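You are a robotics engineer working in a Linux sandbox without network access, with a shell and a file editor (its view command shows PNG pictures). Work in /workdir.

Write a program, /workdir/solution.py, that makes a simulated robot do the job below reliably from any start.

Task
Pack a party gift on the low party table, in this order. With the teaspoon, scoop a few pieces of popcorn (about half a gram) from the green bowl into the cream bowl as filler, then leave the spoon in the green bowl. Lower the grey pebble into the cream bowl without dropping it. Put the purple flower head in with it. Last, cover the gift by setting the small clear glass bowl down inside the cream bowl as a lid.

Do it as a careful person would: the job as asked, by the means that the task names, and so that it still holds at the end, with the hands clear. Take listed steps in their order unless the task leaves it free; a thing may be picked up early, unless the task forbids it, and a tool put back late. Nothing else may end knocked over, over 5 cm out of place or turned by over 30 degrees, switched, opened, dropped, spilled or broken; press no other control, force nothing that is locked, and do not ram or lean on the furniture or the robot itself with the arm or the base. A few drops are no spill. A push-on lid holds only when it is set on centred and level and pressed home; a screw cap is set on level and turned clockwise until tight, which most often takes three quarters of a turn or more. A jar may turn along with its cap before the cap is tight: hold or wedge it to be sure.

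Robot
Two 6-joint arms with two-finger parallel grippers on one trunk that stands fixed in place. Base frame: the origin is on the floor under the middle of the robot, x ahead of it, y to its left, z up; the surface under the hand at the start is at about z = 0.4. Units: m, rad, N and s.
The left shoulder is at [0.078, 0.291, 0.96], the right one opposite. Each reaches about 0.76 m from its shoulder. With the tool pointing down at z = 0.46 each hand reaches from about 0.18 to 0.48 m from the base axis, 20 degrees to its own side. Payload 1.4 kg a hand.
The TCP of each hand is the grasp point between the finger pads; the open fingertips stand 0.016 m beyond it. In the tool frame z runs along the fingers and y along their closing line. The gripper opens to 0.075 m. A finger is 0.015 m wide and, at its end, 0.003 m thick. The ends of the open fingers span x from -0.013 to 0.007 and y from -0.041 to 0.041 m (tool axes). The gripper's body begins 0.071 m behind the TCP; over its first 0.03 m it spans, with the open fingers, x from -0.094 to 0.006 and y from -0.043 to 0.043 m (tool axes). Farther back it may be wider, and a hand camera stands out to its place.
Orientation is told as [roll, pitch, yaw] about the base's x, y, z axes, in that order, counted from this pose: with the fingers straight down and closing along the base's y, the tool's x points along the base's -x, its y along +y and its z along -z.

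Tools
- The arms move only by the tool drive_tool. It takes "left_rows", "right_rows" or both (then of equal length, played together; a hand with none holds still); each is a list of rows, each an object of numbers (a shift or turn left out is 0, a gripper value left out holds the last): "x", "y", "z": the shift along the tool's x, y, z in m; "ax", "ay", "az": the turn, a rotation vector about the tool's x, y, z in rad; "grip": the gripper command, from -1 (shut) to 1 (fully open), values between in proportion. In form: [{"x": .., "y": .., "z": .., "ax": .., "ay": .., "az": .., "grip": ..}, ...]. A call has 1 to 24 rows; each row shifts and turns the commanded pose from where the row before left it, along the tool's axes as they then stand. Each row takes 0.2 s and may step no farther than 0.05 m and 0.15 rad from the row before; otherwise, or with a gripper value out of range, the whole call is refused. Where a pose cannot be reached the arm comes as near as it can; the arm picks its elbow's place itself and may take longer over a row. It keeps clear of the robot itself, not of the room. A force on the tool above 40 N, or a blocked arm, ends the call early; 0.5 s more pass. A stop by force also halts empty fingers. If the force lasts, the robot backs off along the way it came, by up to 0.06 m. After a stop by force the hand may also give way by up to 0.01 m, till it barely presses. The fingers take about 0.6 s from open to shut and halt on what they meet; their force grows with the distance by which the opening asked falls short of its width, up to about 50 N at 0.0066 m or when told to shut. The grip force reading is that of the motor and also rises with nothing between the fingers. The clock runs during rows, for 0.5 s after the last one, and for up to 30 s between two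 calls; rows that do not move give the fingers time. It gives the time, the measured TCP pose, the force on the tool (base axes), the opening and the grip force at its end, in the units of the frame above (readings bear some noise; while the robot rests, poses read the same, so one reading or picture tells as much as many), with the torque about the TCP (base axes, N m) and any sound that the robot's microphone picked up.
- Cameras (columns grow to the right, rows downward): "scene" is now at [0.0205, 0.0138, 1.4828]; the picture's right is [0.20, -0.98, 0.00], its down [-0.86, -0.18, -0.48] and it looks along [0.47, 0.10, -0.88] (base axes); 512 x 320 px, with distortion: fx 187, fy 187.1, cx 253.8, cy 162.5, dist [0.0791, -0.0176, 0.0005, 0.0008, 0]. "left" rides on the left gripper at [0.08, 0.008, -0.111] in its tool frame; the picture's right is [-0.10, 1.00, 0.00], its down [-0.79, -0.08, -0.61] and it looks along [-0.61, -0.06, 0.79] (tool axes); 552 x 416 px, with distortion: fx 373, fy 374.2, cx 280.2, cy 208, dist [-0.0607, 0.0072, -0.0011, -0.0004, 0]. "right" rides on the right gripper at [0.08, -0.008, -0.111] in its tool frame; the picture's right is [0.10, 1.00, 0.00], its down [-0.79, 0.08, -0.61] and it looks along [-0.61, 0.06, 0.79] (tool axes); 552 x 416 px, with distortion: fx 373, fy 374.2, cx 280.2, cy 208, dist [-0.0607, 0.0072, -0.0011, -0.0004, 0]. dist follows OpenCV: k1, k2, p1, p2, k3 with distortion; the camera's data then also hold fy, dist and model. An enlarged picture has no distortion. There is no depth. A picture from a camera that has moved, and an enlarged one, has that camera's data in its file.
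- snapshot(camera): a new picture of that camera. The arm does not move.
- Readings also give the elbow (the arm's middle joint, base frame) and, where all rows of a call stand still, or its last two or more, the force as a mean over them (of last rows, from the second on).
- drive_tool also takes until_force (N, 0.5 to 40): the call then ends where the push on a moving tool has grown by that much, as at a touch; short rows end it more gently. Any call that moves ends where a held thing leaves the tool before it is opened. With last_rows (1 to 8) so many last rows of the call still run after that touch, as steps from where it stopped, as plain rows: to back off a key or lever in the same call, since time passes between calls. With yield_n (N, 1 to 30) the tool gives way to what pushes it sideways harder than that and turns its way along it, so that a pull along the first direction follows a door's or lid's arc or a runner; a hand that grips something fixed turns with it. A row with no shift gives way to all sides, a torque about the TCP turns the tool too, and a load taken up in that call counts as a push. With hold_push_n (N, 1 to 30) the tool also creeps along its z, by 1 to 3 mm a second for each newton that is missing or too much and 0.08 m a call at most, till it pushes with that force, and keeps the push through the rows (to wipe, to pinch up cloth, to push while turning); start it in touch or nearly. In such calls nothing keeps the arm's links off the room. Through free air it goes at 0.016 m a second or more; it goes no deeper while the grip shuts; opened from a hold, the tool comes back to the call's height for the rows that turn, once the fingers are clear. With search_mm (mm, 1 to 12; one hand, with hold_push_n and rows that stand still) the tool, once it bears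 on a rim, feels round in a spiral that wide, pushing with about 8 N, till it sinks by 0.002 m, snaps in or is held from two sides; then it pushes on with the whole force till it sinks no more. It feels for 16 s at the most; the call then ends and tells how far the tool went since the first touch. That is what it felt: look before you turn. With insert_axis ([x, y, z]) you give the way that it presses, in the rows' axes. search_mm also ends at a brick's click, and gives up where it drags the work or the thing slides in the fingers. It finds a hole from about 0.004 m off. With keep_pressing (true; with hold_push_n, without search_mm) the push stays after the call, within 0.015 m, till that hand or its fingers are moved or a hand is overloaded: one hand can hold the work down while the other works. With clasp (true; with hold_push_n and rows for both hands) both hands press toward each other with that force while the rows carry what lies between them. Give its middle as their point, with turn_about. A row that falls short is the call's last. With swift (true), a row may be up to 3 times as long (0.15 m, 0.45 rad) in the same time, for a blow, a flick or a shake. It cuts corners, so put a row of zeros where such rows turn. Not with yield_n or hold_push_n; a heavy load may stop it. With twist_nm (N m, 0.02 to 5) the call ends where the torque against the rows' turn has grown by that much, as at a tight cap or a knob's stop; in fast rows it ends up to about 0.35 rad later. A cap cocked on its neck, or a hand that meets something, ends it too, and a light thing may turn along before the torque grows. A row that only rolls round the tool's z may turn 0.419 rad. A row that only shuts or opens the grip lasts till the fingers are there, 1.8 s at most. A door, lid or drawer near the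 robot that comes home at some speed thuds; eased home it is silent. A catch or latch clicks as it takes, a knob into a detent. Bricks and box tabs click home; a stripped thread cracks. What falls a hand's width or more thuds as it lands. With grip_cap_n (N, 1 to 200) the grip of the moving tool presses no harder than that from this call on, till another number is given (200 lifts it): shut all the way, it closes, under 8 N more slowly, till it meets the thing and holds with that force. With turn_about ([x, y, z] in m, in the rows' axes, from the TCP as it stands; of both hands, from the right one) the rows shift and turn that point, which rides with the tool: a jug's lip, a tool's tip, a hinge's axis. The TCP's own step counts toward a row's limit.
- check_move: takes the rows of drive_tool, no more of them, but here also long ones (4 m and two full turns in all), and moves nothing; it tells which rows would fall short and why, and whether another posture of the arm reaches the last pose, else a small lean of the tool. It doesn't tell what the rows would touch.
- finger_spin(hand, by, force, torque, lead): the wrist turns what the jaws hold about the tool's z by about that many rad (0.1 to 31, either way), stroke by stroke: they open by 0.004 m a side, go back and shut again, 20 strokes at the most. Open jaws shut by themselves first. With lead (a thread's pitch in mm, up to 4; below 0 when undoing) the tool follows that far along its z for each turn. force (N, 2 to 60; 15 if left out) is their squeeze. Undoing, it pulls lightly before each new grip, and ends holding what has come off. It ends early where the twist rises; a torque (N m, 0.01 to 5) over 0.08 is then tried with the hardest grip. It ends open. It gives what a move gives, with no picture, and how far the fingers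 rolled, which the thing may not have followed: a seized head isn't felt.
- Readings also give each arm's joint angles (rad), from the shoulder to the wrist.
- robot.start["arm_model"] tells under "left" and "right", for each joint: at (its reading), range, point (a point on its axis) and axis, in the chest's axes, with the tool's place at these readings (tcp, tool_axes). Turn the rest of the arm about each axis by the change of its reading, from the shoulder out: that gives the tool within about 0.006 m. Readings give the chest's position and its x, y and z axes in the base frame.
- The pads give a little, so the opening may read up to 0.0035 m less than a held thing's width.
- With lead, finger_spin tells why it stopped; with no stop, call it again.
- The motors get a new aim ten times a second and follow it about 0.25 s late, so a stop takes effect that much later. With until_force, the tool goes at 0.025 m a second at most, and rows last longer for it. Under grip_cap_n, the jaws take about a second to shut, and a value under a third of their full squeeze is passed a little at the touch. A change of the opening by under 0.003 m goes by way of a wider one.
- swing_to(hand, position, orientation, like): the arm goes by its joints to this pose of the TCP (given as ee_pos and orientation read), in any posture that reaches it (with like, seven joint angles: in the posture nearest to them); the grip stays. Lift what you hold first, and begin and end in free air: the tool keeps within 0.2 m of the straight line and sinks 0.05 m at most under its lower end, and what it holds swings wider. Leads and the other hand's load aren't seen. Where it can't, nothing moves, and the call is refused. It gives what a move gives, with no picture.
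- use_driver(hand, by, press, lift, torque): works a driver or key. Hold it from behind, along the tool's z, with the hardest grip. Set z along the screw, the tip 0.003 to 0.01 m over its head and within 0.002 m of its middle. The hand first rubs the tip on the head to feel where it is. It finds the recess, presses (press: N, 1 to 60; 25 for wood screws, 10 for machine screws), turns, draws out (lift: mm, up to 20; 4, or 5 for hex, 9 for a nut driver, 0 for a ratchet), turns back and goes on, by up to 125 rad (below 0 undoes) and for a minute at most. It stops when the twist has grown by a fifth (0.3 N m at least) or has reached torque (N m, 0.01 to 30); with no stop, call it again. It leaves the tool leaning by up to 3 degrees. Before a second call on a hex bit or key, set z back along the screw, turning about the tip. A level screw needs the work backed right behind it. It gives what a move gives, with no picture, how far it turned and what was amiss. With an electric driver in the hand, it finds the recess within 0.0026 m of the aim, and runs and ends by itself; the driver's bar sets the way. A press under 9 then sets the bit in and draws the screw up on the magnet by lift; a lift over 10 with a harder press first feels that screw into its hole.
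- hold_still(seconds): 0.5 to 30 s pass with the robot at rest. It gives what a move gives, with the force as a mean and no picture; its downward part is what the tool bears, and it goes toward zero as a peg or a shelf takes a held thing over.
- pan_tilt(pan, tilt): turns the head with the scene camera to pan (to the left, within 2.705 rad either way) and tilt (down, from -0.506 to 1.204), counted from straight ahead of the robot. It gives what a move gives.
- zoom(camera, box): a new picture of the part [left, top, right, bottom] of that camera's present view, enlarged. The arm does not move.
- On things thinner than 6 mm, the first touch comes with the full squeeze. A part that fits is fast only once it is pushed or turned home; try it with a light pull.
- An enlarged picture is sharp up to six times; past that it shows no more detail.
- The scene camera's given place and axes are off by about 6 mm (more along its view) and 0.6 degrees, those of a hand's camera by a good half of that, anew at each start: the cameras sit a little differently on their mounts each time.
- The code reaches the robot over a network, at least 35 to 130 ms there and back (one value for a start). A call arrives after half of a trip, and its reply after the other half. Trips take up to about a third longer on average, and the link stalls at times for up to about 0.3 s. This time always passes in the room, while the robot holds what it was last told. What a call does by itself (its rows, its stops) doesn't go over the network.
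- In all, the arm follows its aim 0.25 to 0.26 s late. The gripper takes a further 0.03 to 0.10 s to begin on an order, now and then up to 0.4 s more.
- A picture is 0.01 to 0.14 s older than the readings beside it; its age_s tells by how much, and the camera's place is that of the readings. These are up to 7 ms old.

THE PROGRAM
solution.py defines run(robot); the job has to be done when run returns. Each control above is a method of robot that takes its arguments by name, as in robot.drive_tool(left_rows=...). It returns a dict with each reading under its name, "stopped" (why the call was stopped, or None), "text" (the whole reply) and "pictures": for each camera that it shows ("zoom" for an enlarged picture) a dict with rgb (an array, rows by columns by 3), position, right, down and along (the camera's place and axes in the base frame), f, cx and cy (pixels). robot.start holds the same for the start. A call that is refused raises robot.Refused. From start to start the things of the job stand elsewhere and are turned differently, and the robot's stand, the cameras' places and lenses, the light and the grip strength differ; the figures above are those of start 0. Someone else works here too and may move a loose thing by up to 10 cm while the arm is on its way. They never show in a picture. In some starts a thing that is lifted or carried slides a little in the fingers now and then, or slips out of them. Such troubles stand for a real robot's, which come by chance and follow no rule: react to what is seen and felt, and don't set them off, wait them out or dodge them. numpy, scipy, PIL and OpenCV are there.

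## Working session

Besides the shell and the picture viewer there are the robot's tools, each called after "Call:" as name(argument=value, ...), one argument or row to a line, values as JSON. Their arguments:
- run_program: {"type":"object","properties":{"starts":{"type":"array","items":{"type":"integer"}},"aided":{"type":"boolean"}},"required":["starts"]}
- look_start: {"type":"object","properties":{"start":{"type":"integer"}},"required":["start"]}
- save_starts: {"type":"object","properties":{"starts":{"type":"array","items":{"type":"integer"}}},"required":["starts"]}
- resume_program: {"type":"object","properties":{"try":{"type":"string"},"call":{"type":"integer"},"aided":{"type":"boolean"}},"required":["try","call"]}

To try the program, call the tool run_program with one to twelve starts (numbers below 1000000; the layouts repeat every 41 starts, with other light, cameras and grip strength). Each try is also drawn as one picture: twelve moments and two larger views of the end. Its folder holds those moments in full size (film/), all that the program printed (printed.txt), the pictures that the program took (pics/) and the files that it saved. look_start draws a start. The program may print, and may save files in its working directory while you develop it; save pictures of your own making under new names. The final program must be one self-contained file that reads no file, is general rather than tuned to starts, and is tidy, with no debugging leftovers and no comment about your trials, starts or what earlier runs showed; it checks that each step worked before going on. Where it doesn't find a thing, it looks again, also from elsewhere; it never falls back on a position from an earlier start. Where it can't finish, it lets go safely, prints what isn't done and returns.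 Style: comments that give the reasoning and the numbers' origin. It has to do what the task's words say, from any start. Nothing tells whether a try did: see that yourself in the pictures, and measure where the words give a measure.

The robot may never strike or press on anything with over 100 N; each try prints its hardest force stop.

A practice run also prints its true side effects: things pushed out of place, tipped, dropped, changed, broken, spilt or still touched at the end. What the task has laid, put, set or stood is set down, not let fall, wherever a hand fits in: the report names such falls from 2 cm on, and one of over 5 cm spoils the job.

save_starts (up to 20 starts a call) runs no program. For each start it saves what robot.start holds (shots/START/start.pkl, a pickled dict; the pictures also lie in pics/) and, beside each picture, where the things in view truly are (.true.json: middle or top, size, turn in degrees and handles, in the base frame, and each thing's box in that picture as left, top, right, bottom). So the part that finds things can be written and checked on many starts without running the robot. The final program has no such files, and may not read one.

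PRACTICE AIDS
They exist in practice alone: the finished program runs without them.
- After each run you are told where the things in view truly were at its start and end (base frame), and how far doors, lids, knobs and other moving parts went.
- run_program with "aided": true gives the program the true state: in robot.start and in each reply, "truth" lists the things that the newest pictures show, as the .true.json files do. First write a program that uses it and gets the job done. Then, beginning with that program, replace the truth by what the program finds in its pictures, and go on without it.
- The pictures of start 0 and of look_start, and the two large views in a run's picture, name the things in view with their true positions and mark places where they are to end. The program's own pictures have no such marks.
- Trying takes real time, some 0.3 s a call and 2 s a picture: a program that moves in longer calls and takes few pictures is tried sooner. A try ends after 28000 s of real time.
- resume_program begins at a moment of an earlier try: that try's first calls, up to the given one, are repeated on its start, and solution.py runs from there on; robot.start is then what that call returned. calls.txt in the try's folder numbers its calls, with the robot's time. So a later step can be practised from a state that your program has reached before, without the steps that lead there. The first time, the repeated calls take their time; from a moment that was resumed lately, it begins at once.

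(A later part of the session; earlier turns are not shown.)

```bash
cd /workdir; cat src/10_geometry.py src/15_shapes.py src/20_belief.py
```

```text
import cv2
import numpy as np
from scipy.ndimage import map_coordinates
from scipy.spatial import ConvexHull
from scipy.spatial.transform import Rotation

MM = 0.001
DEG = np.pi / 180
TABLE = 0.400  # height of the table top; the fingertips feel for it where it matters


class Trouble(Exception):
    """A step cannot be done or did not work."""


# --------------------------------------------------------------------------- poses
# A pose is a 4 x 4 matrix. The helpers take arrays of numbers and then give
# arrays of poses, so that a planner can weigh thousands of them at once.

X, Y, Z = 0, 1, 2
DOWN = np.diag([-1.0, 1.0, -1.0, 1.0])  # the tool's axes at roll = pitch = yaw = 0


def shift(x=0.0, y=0.0, z=0.0):
    x, y, z = np.broadcast_arrays(x, y, z)
    pose = np.tile(np.eye(4), x.shape + (1, 1))
    pose[..., :3, 3] = np.stack([x, y, z], -1)
    return pose


def turn(axis, angle):
    pose = np.tile(np.eye(4), np.shape(angle) + (1, 1))
    i, j = (axis + 1) % 3, (axis + 2) % 3
    pose[..., i, i] = pose[..., j, j] = np.cos(angle)
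    pose[..., j, i] = np.sin(angle)
    pose[..., i, j] = -np.sin(angle)
    return pose


def aimed(azimuth, lean, spin=0.0):
    """The tool's axes with the fingers leaning from straight down toward azimuth, then rolled.

    Without spin the fingers close on a level line, and the camera trails behind.
    """
    return turn(Z, azimuth) @ turn(Y, -np.asarray(lean)) @ turn(Z, spin) @ DOWN


def nudge(six):
    """The pose made of a shift (first three numbers) and a rotation vector (last three)."""
    pose = np.eye(4)
    pose[:3, :3] = cv2.Rodrigues(np.array(six[3:], float))[0]
    pose[:3, 3] = six[:3]
    return pose


def six_of(pose):
    return np.r_[pose[:3, 3], Rotation.from_matrix(pose[:3, :3]).as_rotvec()]


def apply(pose, points):
    return points @ np.swapaxes(pose[..., :3, :3], -1, -2) + pose[..., None, :3, 3]


def place_of(pose):
    return pose[..., :3, 3]


def bearing(vector):
    return np.arctan2(vector[..., 1], vector[..., 0])


def wrap(angle):
    return (angle + np.pi) % (2 * np.pi) - np.pi


def apart(a, b):
    """Distance as seen from above."""
    return np.linalg.norm(np.asarray(a)[..., :2] - np.asarray(b)[..., :2], axis=-1)


def grid(*axes):
    """Every combination of the values given, as one flat array for each of them."""
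    return [a.ravel() for a in np.meshgrid(*axes, indexing="ij")]


def between(a, b, step, swing):
    """Poses on the straight way from a to b, at most step and swing apart, without a."""
    whole = six_of(np.linalg.inv(a) @ b)
    count = max(np.linalg.norm(whole[:3]) / step, np.linalg.norm(whole[3:]) / swing, 1)
    count = int(np.ceil(count - 1e-6))
    return np.array([a @ nudge(whole * k / count) for k in range(1, count + 1)])


def ring(radius, height, count=48):
    angle = np.linspace(0, 2 * np.pi, count, endpoint=False)
    return np.c_[radius * np.cos(angle), radius * np.sin(angle), np.full(count, height)]


# --------------------------------------------------------------------------- kinematics

JOINTS = [0, 1, 3, 4, 5, 6]  # the readings hold seven angles, of which the third is idle


class Chain:
    """An arm: a turn about z, three about y, and a wrist that turns about x and z.

    The arm model is brought to the posture in which the upper arm is level and
    the fingers point down. There all axes lie along the base's, which gives the
    inverse in closed form.
    """

    SQUARE = np.array([0, 90, 90, 0, 90, 0]) * DEG

    def __init__(self, start, side):
        model = start["arm_model"][side]
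        chest = np.eye(4)
        chest[:3, :3], chest[:3, 3] = np.transpose(start["chest axes"]), start["chest position"]
        self.low, self.high = np.array(model["range"])[JOINTS].T
        moved, points, axes = chest, [], []
        for joint, square in zip(JOINTS, self.SQUARE):
            point, axis = np.array(model["point"][joint]), np.array(model["axis"][joint])
            points.append(apply(moved, point[None])[0])
            axes.append(moved[:3, :3] @ axis)
            spin = nudge(np.r_[0, 0, 0, axis * (square - model["at"][joint])])
            moved = moved @ shift(*point) @ spin @ shift(*-point)
        self.sign = np.round(axes).sum(1)
        self.base, self.shoulder, self.elbow, self.wrist = points[:4]
        self.cross = np.array([points[5][X], self.base[Y], points[4][Z]])  # last two axes meet
        self.tool = shift(*apply(moved, np.array([model["tcp"]]))[0] - self.cross) @ DOWN

    def links(self, joints):
        """Poses at the shoulder, the elbow, the wrist and the tool."""
        a = np.moveaxis((joints - self.SQUARE) * self.sign, -1, 0)
        shoulder = shift(*self.base) @ turn(Z, a[0]) @ shift(*self.shoulder - self.base)
        elbow = shoulder @ turn(Y, a[1]) @ shift(*self.elbow - self.shoulder)
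        wrist = elbow @ turn(Y, a[2]) @ shift(*self.wrist - self.elbow)
        cross = wrist @ turn(Y, a[3]) @ shift(*self.cross - self.wrist)
        return shoulder, elbow, wrist, cross @ turn(X, a[4]) @ turn(Z, a[5]) @ self.tool

    def forward(self, joints):
        return self.links(joints)[-1]

    def inverse(self, pose):
        """Joint angles with the elbow up; not a number where the arm is too short."""
        cross = pose @ np.linalg.inv(self.tool)
        azimuth = bearing(place_of(cross) - self.base)
        flat = shift(*self.base) @ turn(Z, -azimuth) @ shift(*-self.base) @ cross
        pitch = np.arctan2(flat[..., X, Z], flat[..., Z, Z])
        swing = np.arcsin(np.clip(-flat[..., Y, Z], -1, 1))
        roll = np.arctan2(flat[..., Y, X], flat[..., Y, Y])

        def plane(v):  # in the arm's plane, a turn about y adds to this number's angle
            return v[..., X] - 1j * v[..., Z]

        upper, fore = plane(self.elbow - self.shoulder), plane(self.wrist - self.elbow)
        span = plane(place_of(flat) - self.shoulder)
        span = span - plane(self.cross - self.wrist) * np.exp(1j * pitch)
        cosine = (abs(span) ** 2 - abs(upper) ** 2 - abs(fore) ** 2) / (2 * abs(upper * fore))
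        bend = np.arccos(np.where(abs(cosine) < 1, cosine, np.nan)) - np.angle(fore / upper)
        lift = np.arctan2(span.imag, span.real) - np.angle(upper + fore * np.exp(1j * bend))
        angles = np.stack([azimuth, lift, bend, pitch - lift - bend, swing, roll], -1)
        return self.SQUARE + angles * self.sign


# --------------------------------------------------------------------------- shapes
# Measured in close-up pictures. A thing's frame has its origin under its middle,
# on what it stands on; x runs along it.

# Outer radius against height, from the foot to the rim. The walls are 3-4 mm thick.
BOWL_WALL = MM * np.array([(28, 1), (46.4, 10), (54.6, 20), (59, 30), (64.6, 40), (69.2, 50),
                           (72.2, 57), (70, 59.5)])
BOWL_LIP = MM * np.array([(72.2, 57), (71.6, 58.7), (70, 59.5)])
GLASS_WALL = MM * np.array([(28, 0), (43, 9), (53, 21), (59, 32), (62, 39)])
BOWL_FLOOR, BOWL_RIM = 4.5 * MM, 61 * MM
GLASS_FLOOR, GLASS_RIM = 4.5 * MM, 40 * MM

# Stations along the spoon from its tip to the handle's end: x, half width, height.
SPOON_LINE = MM * np.array([
    (70, 0.5, 7.5), (68, 4.5, 7.6), (64, 8.3, 7.9), (57, 11.8, 8.4), (47, 13.9, 9),
    (37, 12.8, 9.8), (30, 9, 10.8), (26, 4.8, 11.6), (23, 2.4, 12.2), (17, 2.1, 13),
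    (0, 2.6, 10.8), (-20, 3.3, 6.5), (-43, 4.1, 2.6), (-58, 4.2, 1.3), (-66, 4, 1.8),
    (-70, 1.5, 2.3)])
SPOON_CUP = np.array([47, 0, 2]) * MM  # the deepest place of its bowl
PEBBLE_SIZE = np.array([63, 41, 23]) * MM
# The dots painted on the pebble: the yellow one, then the large teal ones anticlockwise.
DAISY = MM * np.array([(0, 0, 21.8), (-2.5, -8.5, 20.9), (7.1, -5.6, 20.3), (6.5, 5.6, 20.8),
                       (-2.7, 8.3, 21.2)])
FLOWER_SIZE = np.array([48, 48, 12]) * MM
PETAL_TIPS = np.array([23, 7]) * MM  # their mean radius and height
PIECE_SIZE = np.full(3, 14 * MM)  # of popcorn


def ellipsoid(size):
    levels = np.linspace(-80, 80, 9) * DEG
    return np.concatenate([ring(np.cos(a), 1 + np.sin(a), 32) for a in levels]) * size / 2


def box(xs, ys, zs):
    return np.transpose(grid(xs, ys, zs)) * MM


def hand_parts(side, opening):
    """Corners of the hand's convex parts in the tool frame: two fingers, rack, motor, camera.

    The sizes are the stated ones, widened to what the pictures show of the fingers' roots.
    """
    tip, root = box([-7, 6], [0, 3], [16]), box([-94, 7], [0, 30], [-66])
    finger = np.stack([tip, root], 1).reshape(8, 3) + [0, opening / 2, 0]
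    sideways = 8 if side == "left" else -8
    return [finger, finger * [1, -1, 1],
            box([-94, 7], [-45, 45], [-66, -90]),
            box([-78, -10], [-32, 32], [-90, -200]),
            box([73, 104], [sideways - 13, sideways + 13], [-106, -138])]


FINGERTIP = np.array([4.7, 2.1, 15]) * MM  # what the camera sees as a tip, from the finger's face


def skin(corners, spacing):
    """Points over the surface of a six-sided part, given its corners in grid order."""
    corners = corners.reshape(2, 2, 2, 3)
    counts = [int(np.linalg.norm(np.diff(corners, axis=k), axis=-1).max() / spacing) + 2
              for k in range(3)]
    shares = np.transpose(grid(*[np.linspace(0, 1, count) for count in counts]))
    shares = shares[np.any(shares % 1 == 0, axis=1)]
    u, v, w = (np.c_[1 - share, share] for share in shares.T)
    return np.einsum("ni,nj,nk,ijkc->nc", u, v, w, corners)


def hand_skin(side, opening):
    """Points all over the hand, closest on the fingers and the camera, which come near things."""
    spacings = MM * np.array([7, 7, 12, 20, 7])
    return np.concatenate([skin(*part) for part in zip(hand_parts(side, opening), spacings)])


def spoon_skin():
    """Points along the spoon's edges and its underside, which lies 2-8 mm below them."""
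    xs = np.arange(-70, 71, 3) * MM
    widths, heights = (np.interp(xs, SPOON_LINE[::-1, X], SPOON_LINE[::-1, k]) for k in (Y, Z))
    keel = heights - np.interp(xs, MM * np.array([23, 35, 47, 60, 70]), MM * np.array([2, 8, 9, 6, 1]))
    return np.r_[np.c_[xs, widths, heights], np.c_[xs, -widths, heights], np.c_[xs, 0 * xs, keel]]


SKINS = {"spoon": spoon_skin(), "pebble": ellipsoid(PEBBLE_SIZE),
         "flower": np.concatenate([ring(r * PETAL_TIPS[0], 0, 16) for r in (0.3, 0.7, 1)]),
         "glass bowl": np.concatenate([ring(*level) for level in GLASS_WALL])}


class Vessel:
    """Distances to a round bowl, looked up in a table of its cross-section (1 mm cells)."""

    def __init__(self, wall, floor):
        outer = np.r_[[[0, 0]], wall]
        self.inner = np.c_[wall[:, 0] - 4 * MM, np.maximum(wall[:, 1] + 1 * MM, floor)]
        solid = np.zeros((200, 200), np.uint8)
        cv2.fillPoly(solid, [np.int32(np.r_[outer, self.inner[::-1], [[0, floor]]] / MM + 0.5)], 1)
        self.table = MM * (cv2.distanceTransform(1 - solid, cv2.DIST_L2, 5)
                           - cv2.distanceTransform(solid, cv2.DIST_L2, 5))

    def distance(self, points, foot):
        cells = [np.clip(length / MM + 0.5, 0, 199).astype(int)
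                 for length in (points[..., Z] - foot[Z], apart(points, foot))]
        return self.table[cells[0], cells[1]]

    def inside(self, radius):
        """The height of the inner surface at that distance from the middle."""
        return np.interp(radius, *self.inner[:-1].T)


VESSELS = {"green bowl": Vessel(BOWL_WALL, BOWL_FLOOR), "cream bowl": Vessel(BOWL_WALL, BOWL_FLOOR),
           "glass bowl": Vessel(GLASS_WALL, GLASS_FLOOR)}


# --------------------------------------------------------------------------- belief

ARMS = ("left", "right")
THINGS = ("green bowl", "cream bowl", "glass bowl", "pebble", "flower", "spoon")

# Standard deviations of a thing's shift and turn along its own axes.
ON_TABLE = np.array([30 * MM, 30 * MM, 0.4 * MM, 0.2 * DEG, 0.2 * DEG, 20 * DEG])
IN_BOWL = np.array([30 * MM, 30 * MM, 1.5 * MM, 4 * DEG, 4 * DEG, 20 * DEG])
ANYHOW = np.array([30 * MM, 30 * MM, 15 * MM, 20 * DEG, 20 * DEG, 20 * DEG])


def jacobian(function, at, which):
    value = function(at)
    steps = np.eye(len(at))[which] * 1e-5
    return value, np.transpose([function(at + step) - value for step in steps]) / 1e-5


class Belief:
    """A Kalman filter over all that the readings and the first guesses get wrong.

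    Every entry has six numbers. An arm has its joints' zero errors, and a part
    that changes with the posture ("give"). A camera has the error of its mount,
    a thing the offset from the pose at which it was first put down here.
    """

    def __init__(self, chains):
        spreads = {"scene camera": [6 * MM, 6 * MM, 10 * MM] + [0.6 * DEG] * 3}
        for side in ARMS:
            spreads[side] = [1.2 * DEG] * 3 + [2 * DEG] * 3  # adds up to the stated 2-6 degrees
            spreads[side + " give"] = [0.25 * DEG] * 6
            spreads[side + " camera"] = [3.5 * MM, 3.5 * MM, 6 * MM] + [0.35 * DEG] * 3
        spreads.update({name: ON_TABLE for name in THINGS})
        self.slot = {name: np.arange(6) + 6 * k for k, name in enumerate(spreads)}
        self.spreads = {name: np.array(spread) for name, spread in spreads.items()}
        self.mean = np.zeros(6 * len(spreads))
        self.cov = np.diag(np.concatenate(list(spreads.values())) ** 2)
        self.chains = chains
        self.anchor = {}  # a thing's pose, in the base frame or in its holder's tool frame
        self.holder = {}

    def entry(self, name, state=None):
        return (self.mean if state is None else state)[self.slot[name]]

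    def joint_error(self, side, state=None):
        return self.entry(side, state) + self.entry(side + " give", state)

    def tool(self, side, joints, state=None):
        return self.chains[side].forward(joints[side] + self.joint_error(side, state))

    def thing(self, name, joints, state=None):
        pose = self.anchor[name] @ nudge(self.entry(name, state))
        return self.tool(self.holder[name], joints, state) @ pose if self.holder[name] else pose

    def put(self, name, pose, spread, holder=None):
        """Start afresh with a thing: it is at about this pose."""
        slot = self.slot[name]
        self.anchor[name], self.holder[name] = pose, holder
        self.mean[slot] = self.cov[slot] = self.cov[:, slot] = 0
        self.cov[slot, slot] = np.square(spread)

    def travel(self, side, distance):
        """The joints have turned this far (rad); a radian makes the give all but new."""
        slot, kept = self.slot[side + " give"], np.exp(-distance)
        self.mean[slot] *= kept
        self.cov[slot] *= kept
        self.cov[:, slot] *= kept
        self.cov[slot, slot] += (1 - kept**2) * self.spreads[side + " give"] ** 2

    def update(self, misfit, names, limit=np.inf):
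        """Take in a measurement, unless it is too unlikely (chi-square over limit).

        misfit gives, for a state, the measurement's errors in standard deviations;
        names are the entries that it depends on.
        """
        which = np.concatenate([self.slot[name] for name in dict.fromkeys(names)])
        prior, state = self.cov[np.ix_(which, which)], self.mean
        for _ in range(3):
            errors, slope = jacobian(misfit, state, which)
            weight = slope.T @ slope
            soften = np.linalg.inv(np.eye(len(which)) + weight @ prior)
            pull = soften @ slope.T @ (slope @ (state - self.mean)[which] - errors)
            state = self.mean + self.cov[:, which] @ pull
        if pull @ prior @ pull + np.sum(misfit(state) ** 2) > limit:
            return False
        self.mean = state
        self.cov = self.cov - self.cov[:, which] @ soften @ weight @ self.cov[which]
        self.cov = (self.cov + self.cov.T) / 2
        return True
```

```bash
cd /workdir; cat src/30_vision.py src/32_fingers.py src/35_looks.py src/37_popcorn.py
```

```text
# --------------------------------------------------------------------------- pictures

CAMERA_DOUBT = np.array([20 * MM] * 3 + [4 * DEG] * 3)  # of a thing's pose in a camera's frame


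def ramp(value, low, high):
    return np.clip((value - low) / (high - low), 0, 1)


def camera_pose(picture):
    """The stated pose of a picture's camera: x to the right, y down, z along the view."""
    pose = shift(*picture["position"])
    axes = np.transpose([picture["right"], picture["down"], picture["along"]])
    pose[:3, :3] = Rotation.from_matrix(axes).as_matrix()
    return pose


class View:
    """A picture without distortion, with its colours counted from the table paper's.

    Logarithms of colour ratios do not change in a shadow, and taking off the
    paper's own values removes the light's and the camera's cast. That leaves the
    maps blue (blue over red), green (green over both), light (brightness) and
    texture (how much the brightness varies from pixel to pixel).
    """

    def __init__(self, picture, camera, mount, joints, openings, belief, papers):
        self.camera, self.mount, self.belief = camera, mount, belief
        self.joints, self.openings = dict(joints), dict(openings)
        self.focal, self.centre = picture["f"], np.array([picture["cx"], picture["cy"]])
        self.rgb = picture["rgb"]
        if "dist" in picture:
            ideal = np.array([[self.focal, 0, self.centre[0]], [0, self.focal, self.centre[1]],
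                              [0, 0, 1]])
            lens = ideal.copy()
            lens[1, 1] = picture["fy"]
            self.rgb = cv2.undistort(self.rgb, lens, np.array(picture["dist"]), None, ideal)
        self.hidden = self.robot_mask()
        red, green, blue = cv2.split(np.log(cv2.GaussianBlur(np.float32(self.rgb), (0, 0), 0.7) + 4))
        colour = np.dstack([blue - red, green - (red + blue) / 2, green])
        papers.append(self.paper(colour))
        usual = np.median(papers, axis=0)  # stands in where a close view shows no paper
        paper = papers[-1] if abs(papers[-1] - usual)[0] < 0.12 else usual
        self.blue, self.green, self.light = cv2.split(colour - np.float32(paper))
        ripple = self.light - cv2.GaussianBlur(self.light, (0, 0), 1.5)
        self.texture = np.sqrt(cv2.GaussianBlur(ripple**2, (0, 0), 1))

    def pose(self, state=None):
        pose = self.mount @ nudge(self.belief.entry(self.camera + " camera", state))
        if self.camera in ARMS:
            pose = self.belief.tool(self.camera, self.joints, state) @ pose
        return pose

    def flatten(self, points):
        """Pixels of points given in the camera's frame."""
        return points[..., :2] / np.maximum(points[..., 2:], 0.01) * self.focal + self.centre

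    def pixels(self, points):
        return self.flatten(apply(np.linalg.inv(self.pose()), points))

    def on_level(self, pixels, height):
        """Where the rays of these pixels meet the level plane at that height."""
        pose = self.pose()
        rays = np.c_[(pixels - self.centre) / self.focal, np.ones(len(pixels))] @ pose[:3, :3].T
        return place_of(pose) + rays * (height - pose[Z, 3]) / np.minimum(rays[:, Z:], -0.05)

    def sample(self, image, pixels):
        """The image's values there; not a number outside it and where the robot is in the way."""
        return map_coordinates(np.where(self.hidden, np.nan, image),
                               [pixels[..., 1], pixels[..., 0]], order=1, cval=np.nan)

    def bare(self):
        """The pixels that show plain paper, lit or in a shadow."""
        paper = (abs(self.blue) < 0.08) & (abs(self.green) < 0.04) & (abs(self.light) < 0.35)
        return np.uint8(paper & ~self.hidden)

    def robot_mask(self):
        """Pixels that either arm covers, with a margin for what is not known of its place."""
        mask = np.zeros(self.rgb.shape[:2], np.uint8)
        to_camera = np.linalg.inv(self.pose())
        for side in ARMS:
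            true_joints = self.joints[side] + self.belief.joint_error(side)
            *bends, tool = self.belief.chains[side].links(true_joints)
            parts = [apply(tool, part) for part in hand_parts(side, self.openings[side])]
            if side == self.camera:
                parts = parts[:3]
            else:
                cube = box(*[[-35, 35]] * 3)  # the links are about 7 cm thick
                ends = [place_of(bend) + cube for bend in bends] + [parts[3]]
                parts += [np.r_[a, b] for a, b in zip(ends, ends[1:])]
            for part in parts:
                part = apply(to_camera, part)
                if part[:, Z].min() > 0.02:
                    cv2.fillConvexPoly(mask, cv2.convexHull(np.int32(self.flatten(part))), 1)
        return cv2.dilate(mask, np.ones((11, 11), np.uint8)) > 0

    def paper(self, colour):
        """The commonest colour of the table within the arms' reach, away from the bowls."""
        xs, ys = grid(np.arange(0.34, 0.64, 0.004), np.arange(-0.34, 0.38, 0.004))
        points = np.c_[xs, ys, np.full(len(xs), TABLE)]
        for name in ("green bowl", "cream bowl"):
            if name in self.belief.anchor:
                points = points[apart(points, place_of(self.belief.thing(name, self.joints))) > 0.1]
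        pixels = self.pixels(points)
        values = np.transpose([self.sample(channel, pixels) for channel in cv2.split(colour)])
        values = values[np.isfinite(values[:, 0])]
        if len(values) < 100:
            values = colour[~self.hidden]
        scale = np.array([0.04, 0.02, 0.25])  # how much the paper itself varies
        values = values[::max(len(values) // 600, 1)]
        alike = np.linalg.norm((values[:, None] - values) / scale, axis=-1) < 1
        return values[alike[alike.sum(1).argmax()]].mean(0)


class Look:
    """What a thing looks like, and how to find it in a view.

    Finding has two stages: a template of its outline is laid over the view as
    seen on a level plane, and from the best place the outline is drawn onto the
    picture's edges.
    """

    cell = 2 * MM  # of the level map
    band = 10 * MM  # width of the surround that has to look different
    border = 1.0  # how far in from the outline the thing has its look
    yaws = np.zeros(1)
    least_score = 0.3
    least_share = 0.75  # of the outline in view that has to lie on edges
    least_step = 0.3
    roughness = 0.3 * MM  # how far the true outline may lie from the model's
    convex = True

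    def __init__(self, points, height):
        self.points, self.height = points, height

    def likeness(self, view):
        """How much each pixel looks like the thing, from 0 to 1."""
        raise NotImplementedError

    def contrast(self, view):
        """A map that steps down at the thing's outline."""
        return self.likeness(view)

    def contour(self, flat):
        """Indices of the model's points that go round its outline, given their 2D places."""
        return cv2.convexHull(np.float32(flat), returnPoints=False)[:, 0] if self.convex \
            else np.arange(len(flat))

    def template(self, yaw, sight):
        """Weights for the level map: positive on the thing, negative around it."""
        points = apply(turn(Z, yaw), self.points)
        flat = points[:, :2] - sight[:2] / sight[Z] * (points[:, Z:] - self.height)
        half = int((abs(flat).max() + self.band) / self.cell) + 2
        inside = np.zeros((2 * half + 1,) * 2, np.uint8)
        corners = np.int32(16 * (flat[self.contour(flat), ::-1] / self.cell + half))
        cv2.fillPoly(inside, [corners], 1, shift=4)
        away = cv2.distanceTransform(1 - inside, cv2.DIST_L2, 3) * self.cell
        inside = inside * (cv2.distanceTransform(inside, cv2.DIST_L2, 3) * self.cell < self.border)
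        around = (away > self.cell) & (away <= self.cell + self.band)
        return np.float32(inside / inside.sum() - around / around.sum())

    def scores(self, view, pixels, sight):
        """For each of the yaws, how well the thing fits at each place of the level map."""
        seen = np.float32(np.nan_to_num(view.sample(self.likeness(view), pixels) - 0.5))
        for yaw in self.yaws:
            yield cv2.filter2D(seen, -1, self.template(yaw, sight))

    def spot(self, view, middle, reach):
        """The best place within reach of middle for the thing to stand at, on middle's level.

        Gives its pose and a score, which is 1 for a perfect match in full view.
        """
        steps = np.arange(-reach - 0.08, reach + 0.08, self.cell)
        xs, ys = np.meshgrid(middle[X] + steps, middle[Y] + steps, indexing="ij")
        points = np.dstack([xs, ys, np.full(xs.shape, middle[Z] + self.height)])
        sight = middle - place_of(view.pose())
        within, best = apart(points, middle) <= reach, (-1, None)
        for yaw, scores in zip(self.yaws, self.scores(view, view.pixels(points), sight)):
            scores = np.where(within, scores, -1)
            k = np.unravel_index(scores.argmax(), scores.shape)
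            if scores[k] > best[0]:
                best = scores[k], shift(xs[k], ys[k], middle[Z]) @ turn(Z, yaw)
        return best[1], float(best[0])

    def outline(self, view, pose, count=140):
        """Points evenly round the outline of the thing at pose (camera frame), with normals."""
        flat = view.flatten(apply(pose, self.points))
        order = self.contour(flat)
        order = np.r_[order, order[0]]
        sides = np.diff(flat[order], axis=0)
        way = np.r_[0, np.cumsum(np.linalg.norm(sides, axis=1) + 1e-9)]
        at = (np.arange(count) + 0.5) * way[-1] / count
        points = np.transpose([np.interp(at, way, column) for column in self.points[order].T])
        sides = sides[np.searchsorted(way, at) - 1]
        outward = np.sign(cv2.contourArea(np.float32(flat[order]), True))
        return points, outward * sides[:, ::-1] * [1, -1] / np.linalg.norm(sides, axis=1)[:, None]

    def clean(self, view, rays):
        """Whether the picture is as it should be around an edge at each step of these rays."""
        return True

    def edges(self, view, contrast, pixels, normals, reach):
        """The strongest step within reach (pixels) along each normal: its offset, or nan."""
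        steps = np.arange(-reach, reach + 0.1, 0.5)

        def rays(offset):
            return pixels[:, None] + (steps + offset)[:, None] * normals[:, None]

        drop = sum(view.sample(contrast, rays(-d)) - view.sample(contrast, rays(d))
                   for d in (0.7, 1.7)) / 2
        shown = np.isfinite(drop[:, len(steps) // 2])
        drop = np.nan_to_num(drop) * self.clean(view, rays) * (1 - 0.3 * (steps / reach) ** 2)
        top = drop.max(1, keepdims=True)
        peak = np.maximum(drop - 0.6 * top, 0) * (abs(steps - steps[drop.argmax(1), None]) < 2.2)
        offsets = peak @ steps / (peak.sum(1) + 1e-9)
        return np.where(shown & (top[:, 0] > self.least_step), offsets, np.nan), shown

    def trace(self, view, pose, spread):
        """Draw the outline onto the edges, from about this pose. Gives a Sighting or None."""
        start = np.linalg.inv(view.pose()) @ pose
        scale = view.focal / max(start[Z, 3], 0.05)  # pixels per metre
        contrast, six = self.contrast(view), np.zeros(6)
        for reach in np.maximum(self.band * scale * np.array([1, 0.7, 0.5, 0.3, 0.2]), 2.5):
            points, normals = self.outline(view, start @ nudge(six))
            pixels = view.flatten(apply(start @ nudge(six), points))
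            offsets, shown = self.edges(view, contrast, pixels, normals, reach)
            hit = np.isfinite(offsets)
            if hit.sum() < 15:
                return None
            sighting = Sighting(view, points[hit], normals[hit],
                                pixels[hit] + offsets[hit, None] * normals[hit])
            noise = max(np.hypot(0.5, self.roughness * scale), reach / 6)
            six = sighting.fit(start, six, spread, noise, alike=5)
        good = abs(sighting.errors(start @ nudge(six))) < 2.5 * noise
        sighting = Sighting(view, sighting.points[good], sighting.normals[good],
                            sighting.pixels[good])
        sighting.pose = pose @ nudge(six)
        sighting.noise = noise * np.sqrt(max(good.sum() / 15, 1))  # worth 15 separate points
        sighting.shown, sighting.share = shown.mean(), good.sum() / shown.sum()
        return sighting

    def find(self, view, middle, reach, last=None):
        """A Sighting of the thing within reach of middle, or None.

        last is its pose so far. There it is traced even if too little shows for the template.
        """
        pose, score = self.spot(view, middle, reach)
        starts = [pose] * (score > self.least_score) + [last] * (last is not None)
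        sightings = [self.trace(view, start, CAMERA_DOUBT) for start in starts]
        sighting = max((s for s in sightings if s and s.share > self.least_share and s.shown > 0.3),
                       key=lambda s: s.share, default=None)
        if sighting is None:
            return None
        sighting.score = score
        return sighting


class Sighting:
    """Points of a thing's model, and the edges in a view that they belong on."""

    def __init__(self, view, points, normals, pixels):
        self.view, self.points, self.normals, self.pixels = view, points, normals, pixels
        self.pose = None  # of the thing, as this view alone has it
        self.noise = 1.0  # of each point, in pixels
        self.shown = 1.0  # share of the outline that is in view
        self.share = 1.0  # share of that which lies on edges
        self.score = 0.0  # of the template

    def errors(self, pose):
        """Distances (pixels) from the edges, with the thing at pose in the camera's frame."""
        return np.sum((self.view.flatten(apply(pose, self.points)) - self.pixels) * self.normals, 1)

    def fit(self, start, six, spread, noise, alike=1):
        """Improve the offset six from the pose start, giving little weight to stray points.

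        alike is the number of neighbouring points that err together.
        """
        for _ in range(3):
            errors, slope = jacobian(lambda s: self.errors(start @ nudge(s)), six, range(6))
            weighed = slope.T / (noise**2 + errors**2) / alike
            six = six - np.linalg.solve(weighed @ slope + np.diag(spread**-2.0),
                                        weighed @ errors + six / spread**2)
        return six


def fingertip(view, guess):
    """The pixel of the fingertip near guess, or None where it does not stand out."""
    left, top = np.int32(guess) - 35
    light, blue = (m[top:top + 80, left:left + 70] for m in (view.light, view.blue))
    finger = (light < -0.3) & (blue > 0.1)  # dark grey: bluer than paper, floor and shadows
    _, labels = cv2.connectedComponents(np.uint8(finger))
    rows, columns = np.nonzero(finger & (labels == np.bincount(labels[-1], finger[-1]).argmax()))
    # Seen from the camera, the last 20 rows of a finger cover about 300 pixels.
    if len(rows) == 0 or rows.min() == 0 or not 220 < np.sum(rows < rows.min() + 20) < 380:
        return None
    end = rows < rows.min() + 6
    return np.array([left + columns[end].mean(), top + rows[end].mean()])


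class BowlLook(Look):
    """Both snack bowls are bluer than the paper, the cream by 0.2 and the green by 0.55.

    Their glazed outsides mirror the paper, so it is the bright rim that is traced.
    """

    cell = 3 * MM
    border = 25 * MM  # the middle may be filled
    least_step = 0.08

    def __init__(self, green):
        super().__init__(np.concatenate([ring(r, z, 90) for r, z in BOWL_LIP]), BOWL_RIM)
        self.is_green = green

    def likeness(self, view):
        if self.is_green:
            return ramp(view.blue, 0.2, 0.35) * ramp(view.green, 0.04, 0.09)
        return (ramp(view.blue, 0.05, 0.12) * ramp(view.blue, 0.45, 0.35)
                * ramp(abs(view.green), 0.08, 0.05) * ramp(view.light, -0.3, -0.1))

    def contrast(self, view):
        return view.blue + np.maximum(view.light, -0.6) / 2

    def clean(self, view, rays):
        inside = rays(-2.5)
        return (view.sample(view.blue, inside) > 0.07) & (view.sample(view.light, inside) > -0.3)


class GlassLook(Look):
    """Of the clear bowl only the scalloped rim shows well, as a ring of dark dashes."""

    border = 6 * MM
    band = 6 * MM
    least_share = 0.55
    least_step = 0.1
    roughness = 0.7 * MM

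    def __init__(self):
        super().__init__(ring(GLASS_WALL[-1, 0], GLASS_WALL[-1, 1], 90), GLASS_RIM)

    def likeness(self, view):
        return ramp(view.texture, 0.015, 0.05)

    def contrast(self, view):
        return -np.maximum(view.light, -0.5)


class PebbleLook(Look):
    """The pebble is told by the daisy painted on its top: a yellow dot amid five teal ones.

    Its grey outline is lost among the glass's reflections. One teal dot is small,
    so the four large ones give the way that the pebble points.
    """

    def __init__(self):
        super().__init__(DAISY, DAISY[0, Z])

    @staticmethod
    def dots(view, mask):
        """The pixels of the green enough patches in mask, largest first."""
        mask = np.uint8(mask & (view.green > 0.1) & ~view.hidden)
        _, _, stats, centres = cv2.connectedComponentsWithStats(mask, connectivity=4)
        return centres[1:][np.argsort(-stats[1:, cv2.CC_STAT_AREA])]

    def find(self, view, middle, reach, last=None):
        yellow, teal = self.dots(view, view.blue < -0.15), self.dots(view, view.blue > 0.45)
        centres = view.on_level(yellow, middle[Z] + DAISY[0, Z])
        for pixel, centre in zip(yellow, centres):
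            spokes = view.on_level(teal, middle[Z] + DAISY[1:, Z].mean()) - centre
            near = np.flatnonzero(np.linalg.norm(spokes, axis=1) < 15 * MM)[:4]
            if len(near) < 4 or apart(centre, middle) > reach:
                continue
            yaw = bearing(spokes[near].sum(0))
            near = near[np.argsort(wrap(bearing(spokes[near]) - yaw))]
            sighting = Sighting(view, np.repeat(DAISY, 2, 0), np.tile(np.eye(2), (5, 1)),
                                np.repeat(np.r_[[pixel], teal[near]], 2, 0))
            pose = shift(*centre[:2], middle[Z]) @ turn(Z, yaw)
            start = np.linalg.inv(view.pose()) @ pose
            scale = view.focal / start[Z, 3]
            six = sighting.fit(start, np.zeros(6), ANYHOW, scale * 0.5 * MM)
            if abs(sighting.errors(start @ nudge(six))).max() < scale * 1.5 * MM:
                sighting.pose = pose @ turn(Z, six[5])
                sighting.noise, sighting.score = scale * 1.2 * MM, 1.0
                return sighting
        return None


class FlowerLook(Look):
    """Purple: far bluer than the paper and short of green."""

    band = 8 * MM
    roughness = 0.8 * MM

    def __init__(self):
        super().__init__(ring(PETAL_TIPS[0], PETAL_TIPS[1]), PETAL_TIPS[1])

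    def likeness(self, view):
        return ramp(view.blue, 0.25, 0.5) * ramp(view.green, -0.08, -0.2)

    def contrast(self, view):
        """The purple patches with the notches between their petals filled."""
        purple = cv2.morphologyEx(np.uint8(self.likeness(view) > 0.5), cv2.MORPH_OPEN, None)
        for patch in cv2.findContours(purple, cv2.RETR_EXTERNAL, cv2.CHAIN_APPROX_SIMPLE)[0]:
            cv2.fillConvexPoly(purple, cv2.convexHull(patch), 1)
        return np.float32(purple)


class SpoonLook(Look):
    """Polished steel mirrors the grey room: bluer than the paper, and lighter or darker."""

    band = 6 * MM
    yaws = np.arange(0, 360, 4) * DEG
    least_share = 0.6
    least_step = 0.08
    roughness = 0.5 * MM
    convex = False

    def __init__(self):
        super().__init__(np.r_[SPOON_LINE, SPOON_LINE[::-1] * [1, -1, 1]], 7 * MM)

    def likeness(self, view):
        """All that is not paper, so that the table's patterned edge has no free surround."""
        unlike = np.hypot(view.blue, self.relief(view) / 2)
        return np.maximum(ramp(unlike, 0.08, 0.2), ramp(view.light, -0.4, -0.6))

    def contrast(self, view):
        relief = self.relief(view)  # down to -0.3 it may be the spoon's shadow
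        return np.minimum(view.blue + np.maximum(np.maximum(relief, -relief - 0.3), 0) / 2, 0.35)

    @staticmethod
    def relief(view):
        """Brightness counted from that of the paper nearby."""
        around = cv2.medianBlur(np.uint8(255 * ramp(view.light, -1, 1)), 51) / 127.5 - 1
        return view.light - np.clip(around, -0.4, 0.3)


LOOKS = {"green bowl": BowlLook(green=True), "cream bowl": BowlLook(green=False),
         "glass bowl": GlassLook(), "pebble": PebbleLook(), "flower": FlowerLook(),
         "spoon": SpoonLook()}




def discs(view, likeness, middle, reach):
    """The centres of the pieces of popcorn within reach of middle, given on middle's level.

    Discs of a piece's size are laid on the map one by one. In a cluster the
    brightness tells where they belong, as each piece is lit on top and shaded around.
    """
    scale = view.focal / np.linalg.norm(middle - place_of(view.pose()))
    radius = scale * PIECE_SIZE[X] / 2
    likeness = np.float32(likeness * ~view.hidden)
    core = cv2.getStructuringElement(cv2.MORPH_ELLIPSE, (2 * round(0.8 * radius) + 1,) * 2)
    relief = np.subtract(*[cv2.GaussianBlur(view.light, (0, 0), k * radius) for k in (0.4, 1)])
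    within = np.zeros(likeness.shape, np.uint8)
    cv2.circle(within, np.int32(view.pixels(middle[None])[0]), int(reach * scale), 1, -1)
    pixels = []
    while True:
        cover = cv2.filter2D(likeness, -1, core / core.sum()) * within
        if cover.max() < 0.7:
            return view.on_level(np.reshape(pixels, (-1, 2)), middle[Z])
        pixels.append(cv2.minMaxLoc(np.where(cover < 0.7, -1, cover + relief))[3])
        cv2.circle(likeness, pixels[-1], round(radius), 0, -1)


def pieces_in_bowl(view, bowl):
    """The pieces are yellow or off-white; even the white are 0.1 less blue than the cream glaze."""
    glaze = np.concatenate([ring(r * MM, r * MM / 2) for r in range(10, 60, 10)]) + bowl
    usual = np.nanpercentile(view.sample(view.blue, view.pixels(glaze)), 60)
    return discs(view, ramp(usual - view.blue, 0.04, 0.08), bowl + [0, 0, 15 * MM], 48 * MM)


def pieces_on_spoon(view, cup):
    """The pieces are lighter than the paper behind, and less blue than the steel's highlights."""
    likeness = ramp(view.light, 0.1, 0.22) * ramp(view.blue, 0.27, 0.22)
    return discs(view, likeness, cup + [0, 0, 10 * MM], 30 * MM)
```

```bash
cd /workdir; cat src/40_motion.py src/50_world.py src/60_planning.py
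```

```text
# --------------------------------------------------------------------------- moving

# How far friction leaves each joint behind its command (rad), from the readings of slow moves.
LAG = np.array([0.003, 0.012, 0.004, 0.004, 0.004, 0.004])
WIDEST = 75 * MM
NOTHING = np.zeros((0, 3))  # the points of an empty hand's load
CLEAR = TABLE + 0.09  # hand and load travel above this; a bowl with the spoon in it is 80 mm high


class Hand:
    """Moves one arm so that its tool truly gets to a pose.

    Two errors are made up for. The belief tells what the readings get wrong.
    Friction acts like play: a joint stops LAG short of its command, so every
    command leads by that much in the way that the joint is turning.
    """

    def __init__(self, world, side):
        self.world, self.side, self.chain = world, side, world.chains[side]
        self.aim = self.command = self.joints
        self.way = self.run = np.zeros(6)  # each joint's last direction, and how far it went so
        self.grasped = 0.0  # the opening at which the fingers met what they hold
        # Within the joints' ranges, the shoulder keeps from turning into the trunk, the
        # elbow from being straight, and the wrist from folding the camera onto the forearm.
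        self.low = np.maximum(self.chain.low + LAG, [-np.inf, 0, 0.42, -1.0, -np.inf, -np.inf])
        self.high = np.minimum(self.chain.high - LAG, [0.93] + [np.inf] * 5)

    @property
    def joints(self):
        return self.world.joints[self.side]

    @property
    def opening(self):
        return self.world.openings[self.side]

    @property
    def holds(self):
        """The name of the thing in the fingers, or None."""
        holders = self.world.belief.holder
        return next((name for name in holders if holders[name] == self.side), None)

    def pose(self):
        return self.world.belief.tool(self.side, self.world.joints)

    def held(self):
        """The pose of the thing in the fingers, in the tool's frame."""
        return np.linalg.inv(self.pose()) @ self.world.where(self.holds)

    def load(self):
        return apply(self.held(), SKINS[self.holds]) if self.holds else NOTHING

    def has_lost(self):
        """The fingers keep pressing, so they shut when a thing slips out."""
        return self.holds is not None and self.opening < 0.6 * self.grasped

    def posture(self, pose):
        """The readings at which the tool has this pose."""
        return self.chain.inverse(pose) - self.world.belief.joint_error(self.side)

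    def reserve(self, pose):
        """How far (rad) the posture for a pose is from the nearest limit; below 0 if beyond."""
        posture = self.posture(pose)
        return np.nan_to_num(np.minimum(posture - self.low, self.high - posture).min(-1), nan=-1)

    def within_reach(self, pose):
        """The pose, drawn toward the shoulder by as much as it takes to reach it."""
        way, back = bearing(place_of(pose) - self.chain.base), np.arange(0, 80, 0.5) * MM
        poses = shift(-back * np.cos(way), -back * np.sin(way)) @ pose
        return poses[np.argmax(self.reserve(poses) >= 0)]

    def play(self, postures, touching=False):
        """Go through postures, one each 0.2 s. In touch, the unmade part of a move is kept."""
        if not np.all(np.isfinite(postures)):
            raise Trouble("a pose is out of reach")
        rows = []
        for posture in np.clip(postures, self.chain.low + LAG, self.chain.high - LAG):
            change = posture - self.aim
            moves = abs(change) > 0.001  # the readings' last digit
            way = np.where(moves, np.sign(change), self.way)
            self.run = self.run * (way == self.way) + abs(change) * moves
            self.aim, self.way = np.where(moves, posture, self.aim), way
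            command = np.where(moves, posture + way * LAG, self.command)
            before, after = self.chain.forward(np.array([self.command, command]))
            for pose in between(before, after, 0.049, 0.148):  # the limits of a row
                step = map(float, six_of(np.linalg.inv(before) @ pose))
                rows.append(dict(zip(("x", "y", "z", "ax", "ay", "az"), step)))
                before = pose
            self.command = command
        for first in range(0, len(rows), 24):
            stopped = self.drive(rows[first:first + 24])
            if stopped or self.has_lost():
                self.aim = self.command = self.joints
                self.run = np.zeros(6)
                raise Trouble(f"the {self.side} arm halted: {stopped or 'its load is gone'}")
        if not touching:
            # A joint that followed is at the edge of its play, whatever the sums say.
            followed = self.run - (self.aim - self.joints) * self.way > 0.0015
            lead = np.where(followed, self.way * LAG, np.clip(self.command - self.joints, -LAG, LAG))
            short = np.linalg.norm(place_of(self.aimed_pose() - self.pose()))
            self.aim, self.command, self.run = self.joints, self.joints + lead, np.zeros(6)
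            if short > 30 * MM:  # a free move ends within 12 mm
                raise Trouble(f"the {self.side} arm fell short")

    def drive(self, rows, **options):
        return self.world.call("drive_tool", **{self.side + "_rows": rows}, **options)["stopped"]

    def follow(self, poses, step=25 * MM, swing=6 * DEG, touching=False):
        """Go along straight lines through these poses, at most step and swing in 0.2 s."""
        way = [self.aimed_pose()]
        for pose in poses:
            way.extend(between(way[-1], pose, step, swing))
        self.play(self.posture(np.array(way[1:])), touching)

    def move(self, pose, **pace):
        self.follow([pose], **pace)

    def settle(self, pose, within=1.8 * MM):
        """Take out what a move has left over, slowly; a turn counts at 10 cm from the tool."""
        for _ in range(3):
            error = six_of(np.linalg.inv(self.pose()) @ pose)
            if np.linalg.norm(error * [1, 1, 1, 0.1, 0.1, 0.1]) < within:
                return
            self.move(pose, step=1.5 * MM)

    def travel(self, pose, step=35 * MM, swing=8 * DEG):
        """Rise until hand and load are clear, swing across by the joints, and come down to pose.

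        Between two postures that the arm can take it can take all, which does not hold
        for a straight line near the edge of its reach.
        """
        points = np.concatenate([*hand_parts(self.side, self.opening), self.load()])
        error, here = self.world.belief.joint_error(self.side), self.pose()

        def lowest(poses):
            return apply(poses, points)[..., Z].min()

        for extra in np.arange(5, 100, 15) * MM:  # what hangs from the hand may dip on the way
            ends = [shift(z=max(CLEAR + extra - lowest(end), 0)) @ end for end in (here, pose)]
            corners = self.posture(np.array([here, *ends, pose]))
            if lowest(self.chain.forward(np.linspace(*corners[1:3], 20) + error)) > CLEAR:
                break
        postures = []
        for a, b in zip(corners, corners[1:]):
            if np.all(np.isfinite(b - a)) and abs(b - a).max() < 0.002:
                continue
            fine = np.linspace(a, b, 201)
            poses = self.chain.forward(fine)
            length = np.linalg.norm(np.diff(place_of(poses), axis=0), axis=1).sum()
            count = np.nan_to_num(max(length / step, np.linalg.norm(b - a) / swing / 1.3))
            postures.extend(np.linspace(a, b, int(count) + 2)[1:])
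        self.play(np.array(postures or [corners[-1]]))

    def aimed_pose(self):
        """Where the tool would be if nothing were in its way."""
        return self.chain.forward(self.aim + self.world.belief.joint_error(self.side))

    def feel_down(self, farthest, step=2 * MM):
        """Sink in small steps until something bears the hand; tells whether it did.

        Friction hides a light touch from the force reading, but it shows in how far
        the tool stays behind its aim: up to 2 mm in free air, and 3 mm at about 6 N.
        """
        start = self.pose()
        for depth in np.arange(step, farthest + step, step):
            self.move(self.within_reach(shift(z=-depth) @ start), touching=True)
            if self.pose()[Z, 3] - self.aimed_pose()[Z, 3] > 2.7 * MM:
                return True
        return False

    def rise(self, height, step=15 * MM):
        self.move(shift(z=height) @ self.pose(), step=step)

    def grip(self, opening, force=200):
        """Open or shut the fingers to this width, pressing with that force at most."""
        grip = float(np.clip(2 * opening / WIDEST - 1, -1, 1))
        self.drive([{"grip": grip}], grip_cap_n=force)
        return self.opening


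# --------------------------------------------------------------------------- the world


class World:
    """The robot, its two hands, and what is known of the things on the table."""

    def __init__(self, robot):
        self.robot = robot
        self.chains = {side: Chain(robot.start, side) for side in ARMS}
        self.belief = Belief(self.chains)
        self.joints = None
        self.read(robot.start)
        self.hands = {side: Hand(self, side) for side in ARMS}
        self.lenses = dict(robot.start["pictures"])
        self.mounts = {side: np.linalg.inv(self.chains[side].forward(self.joints[side]))
                       @ camera_pose(self.lenses[side]) for side in ARMS}
        self.papers = {camera: [] for camera in self.lenses}
        self.table_view = self.table_corners = None

    def read(self, reading):
        joints = {side: np.array(reading[side + "_joint angles"])[JOINTS] for side in ARMS}
        for side in ARMS if self.joints else ():
            self.belief.travel(side, np.linalg.norm(joints[side] - self.joints[side]))
        self.reading, self.joints = reading, joints
        self.openings = {side: reading[side + "_grip_width"] for side in ARMS}

    def call(self, control, **arguments):
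        reply = getattr(self.robot, control)(**arguments)
        if "left_joint angles" in reply:
            self.read(reply)
        return reply

    def where(self, name):
        return self.belief.thing(name, self.joints)

    def place(self, name):
        return place_of(self.where(name))

    def turn_head(self, pan, tilt):
        self.call("pan_tilt", pan=pan, tilt=tilt)
        picture = self.call("snapshot", camera="scene")["pictures"]["scene"]
        self.mounts["scene"] = camera_pose(picture)

    def view(self, camera, point=None, size=None):
        """A new view; with point, enlarged to show about size (m) from top to bottom there."""
        if point is None:
            picture = self.call("snapshot", camera=camera)["pictures"][camera]
        else:
            lens, pose = self.lenses[camera], self.mounts[camera]
            if camera in ARMS:
                pose = self.hands[camera].pose() @ pose
            point = apply(np.linalg.inv(pose), np.array([point]))[0]
            ray = point[:2] / point[Z]
            ray = ray * np.polyval([lens["dist"][1], lens["dist"][0], 1], ray @ ray)
            whole = np.array(lens["rgb"].shape[1::-1])
            half = whole / 2 * np.clip(size * lens["f"] / point[Z] / whole[1], 1 / 6, 1)
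            middle = np.clip(ray * lens["f"] + [lens["cx"], lens["cy"]], half, whole - half)
            frame = [float(edge) for edge in (*middle - half, *middle + half)]
            picture = self.call("zoom", camera=camera, box=frame)["pictures"]["zoom"]
        return View(picture, camera, self.mounts[camera], self.joints, self.openings, self.belief,
                    self.papers[camera])

    def learn(self, name, sighting):
        """Take a sighting into the belief, unless it does not fit what is known."""
        view, belief = sighting.view, self.belief

        def misfit(state):
            pose = np.linalg.inv(view.pose(state)) @ belief.thing(name, view.joints, state)
            return sighting.errors(pose) / sighting.noise

        arms = [side for side in ARMS if side in (view.camera, belief.holder[name])]
        entries = [name, view.camera + " camera"] + arms + [side + " give" for side in arms]
        return belief.update(misfit, entries, limit=50)

    def ground(self, name, point):
        """The point under this one that the thing would rest on: in a bowl, or on the table."""
        height = TABLE
        if name == "glass bowl" and self.is_over(point, "cream bowl"):
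            height += BOWL_FLOOR + PEBBLE_SIZE[Z]
        elif name in ("pebble", "flower") and any(self.is_over(point, bowl) for bowl in VESSELS):
            height += BOWL_FLOOR
        return np.r_[point[:2], height]

    def stands(self, name):
        """Whether the thing has been found, and is in no hand."""
        return name in self.belief.anchor and not self.belief.holder[name]

    def is_over(self, point, bowl):
        return self.stands(bowl) and apart(point, self.place(bowl)) < 55 * MM

    def settle(self, name, pose):
        """The thing has been moved or let go: it rests at about this pose."""
        foot = self.ground(name, place_of(pose))
        spread = ON_TABLE if foot[Z] == TABLE else ANYHOW
        if name == "pebble" and self.is_over(foot, "glass bowl"):
            spread = IN_BOWL
        self.belief.put(name, shift(*foot) @ turn(Z, bearing(pose[:3, X])), spread)

    def accept(self, name, sighting):
        """Learn from a sighting. If it does not fit, the thing has been moved, or it is a poor one."""
        if self.stands(name):
            if self.learn(name, sighting):
                return
            if apart(place_of(sighting.pose), self.place(name)) < 12 * MM and sighting.share < 0.9:
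                return
        self.settle(name, sighting.pose)
        self.learn(name, sighting)

    def see(self, view, name, reach=0.13):
        """Find a thing near where it was; tells whether.

        The reach covers the 10 cm by which someone else may have moved it.
        """
        middle = self.ground(name, self.place(name))
        sighting = LOOKS[name].find(view, middle, reach, self.where(name))
        if sighting:
            self.accept(name, sighting)
        return sighting is not None

    def find_table(self, view):
        """The table's top is the convex hull of the largest patch of plain paper."""
        paper = cv2.morphologyEx(view.bare(), cv2.MORPH_OPEN, np.ones((5, 5)))
        patches = cv2.findContours(paper, cv2.RETR_EXTERNAL, cv2.CHAIN_APPROX_SIMPLE)[0]
        self.table_view = view
        self.table_corners = cv2.convexHull(max(patches, key=cv2.contourArea))[:, 0]

    def inland(self, points):
        """How far inside the paper's edge these points lie."""
        corners = self.table_view.on_level(self.table_corners, TABLE)[:, :2]
        sides = ConvexHull(corners).equations
        return -(points[..., :2] @ sides[:, :2].T + sides[:, 2]).max(-1)

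    def find_fingers(self, views):
        """The fingertips' places in a hand's pictures tell how its camera sits on it."""
        view = views[0]
        half = view.openings[view.camera] / 2
        for sign in (-1, 1):
            tip = (FINGERTIP + [0, half, 0]) * [1, sign, 1]

            def pixel(state, tip=tip):
                mount = view.mount @ nudge(self.belief.entry(view.camera + " camera", state))
                return view.flatten(apply(np.linalg.inv(mount), tip[None]))[0]

            found = [fingertip(v, pixel(None)) for v in views]
            found = [p for p in found if p is not None]
            if found:
                seen = np.median(found, axis=0)
                self.belief.update(lambda state: pixel(state) - seen, [view.camera + " camera"], 20)

    def room(self, points, ignore=()):
        """The least distance of each set of points from the bowls."""
        room = np.ones(points.shape[:-2])
        for name, vessel in VESSELS.items():
            if self.stands(name) and name not in ignore:
                room = np.minimum(room, vessel.distance(points, self.place(name)).min(-1, initial=1))
        return room


# --------------------------------------------------------------------------- choosing poses

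CLUTTER = 12 * MM  # what the hand's body keeps above the table: brushes lie there, 6 mm high


def outward(hand, point):
    """The direction from the hand's shoulder to a point."""
    return bearing(np.asarray(point) - hand.chain.base)


def fingertips(pose, opening):
    """The corners of both fingers' ends."""
    corners = box([-7, 6], [0, 3], [16]) + [0, opening / 2, 0]
    return apply(pose, np.r_[corners, corners * [1, -1, 1]])


def lowered(pose, opening, height):
    """The pose moved up or down until the fingers' lowest corner is at that height."""
    return shift(z=height - fingertips(pose, opening)[..., Z].min(-1)) @ pose


def choose(hand, ways, cost, opening, load=NOTHING, ignore=(), least_room=1 * MM):
    """The index of the best of these ways, each a row of poses, or None if none will do.

    A way has to be within reach, and to keep the hand and its load (points in the tool
    frame) off the bowls. Costs count like radians of unwanted turn; joints within 0.08
    rad of a limit add to them, and so does room of less than 10 mm.
    """
    reserve = hand.reserve(ways).min(-1)
    cost = np.where(reserve >= 0, cost + 5 * np.maximum(0.08 - reserve, 0), np.inf)
    points = hand_skin(hand.side, opening)
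    body = points[:, Z] < -60 * MM
    order, best = np.argsort(cost), (np.inf, None)
    for first in range(0, min(len(order), 1500), 10):
        batch = order[first:first + 10]
        if cost[batch[0]] >= best[0]:
            break
        placed = apply(ways[batch], points)
        room = np.minimum(hand.world.room(placed, ignore),
                          placed[..., body, Z].min(-1) - TABLE - CLUTTER)
        room = np.minimum(room, hand.world.room(apply(ways[batch], load), ignore)).min(-1)
        total = np.where(room > least_room, cost[batch] + 60 * np.maximum(0.01 - room, 0), np.inf)
        if total.min() < best[0]:
            best = total.min(), batch[total.argmin()]
    return best[1]


def best_way(hand, ways, *arguments, **options):
    best = choose(hand, ways, *arguments, **options)
    if best is None:
        raise Trouble(f"the {hand.side} arm has no way to get there")
    return ways[best]


def raised(poses, *heights):
    """For each of the poses, a row of it lifted by these heights."""
    return shift(z=np.array(heights)) @ poses[:, None]


def vantage(hand, point, distance, aside=0.0, least_lean=0.0):
    """A pose from which the camera looks down on point, at about that distance.

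    The point is put a quarter of the way up the picture, where no finger hides it.
    """
    azimuth, lean, far = grid(np.arange(-30, 31, 10) * DEG, np.arange(least_lean, 0.9, 5 * DEG),
                              distance * np.array([1, 1.15, 1.3, 1.5]))
    poses = aimed(outward(hand, point) + aside + azimuth, lean)
    sight = place_of(poses @ hand.world.mounts[hand.side] @ shift(0, -0.27 * far, far))
    poses = shift(*(point - sight).T) @ poses
    cost = lean + 3 * far + 0.3 * abs(azimuth) + 100 * np.maximum(CLEAR + 0.02 - poses[:, Z, 3], 0)
    return best_way(hand, poses[:, None], cost, WIDEST, hand.load())[0]
```

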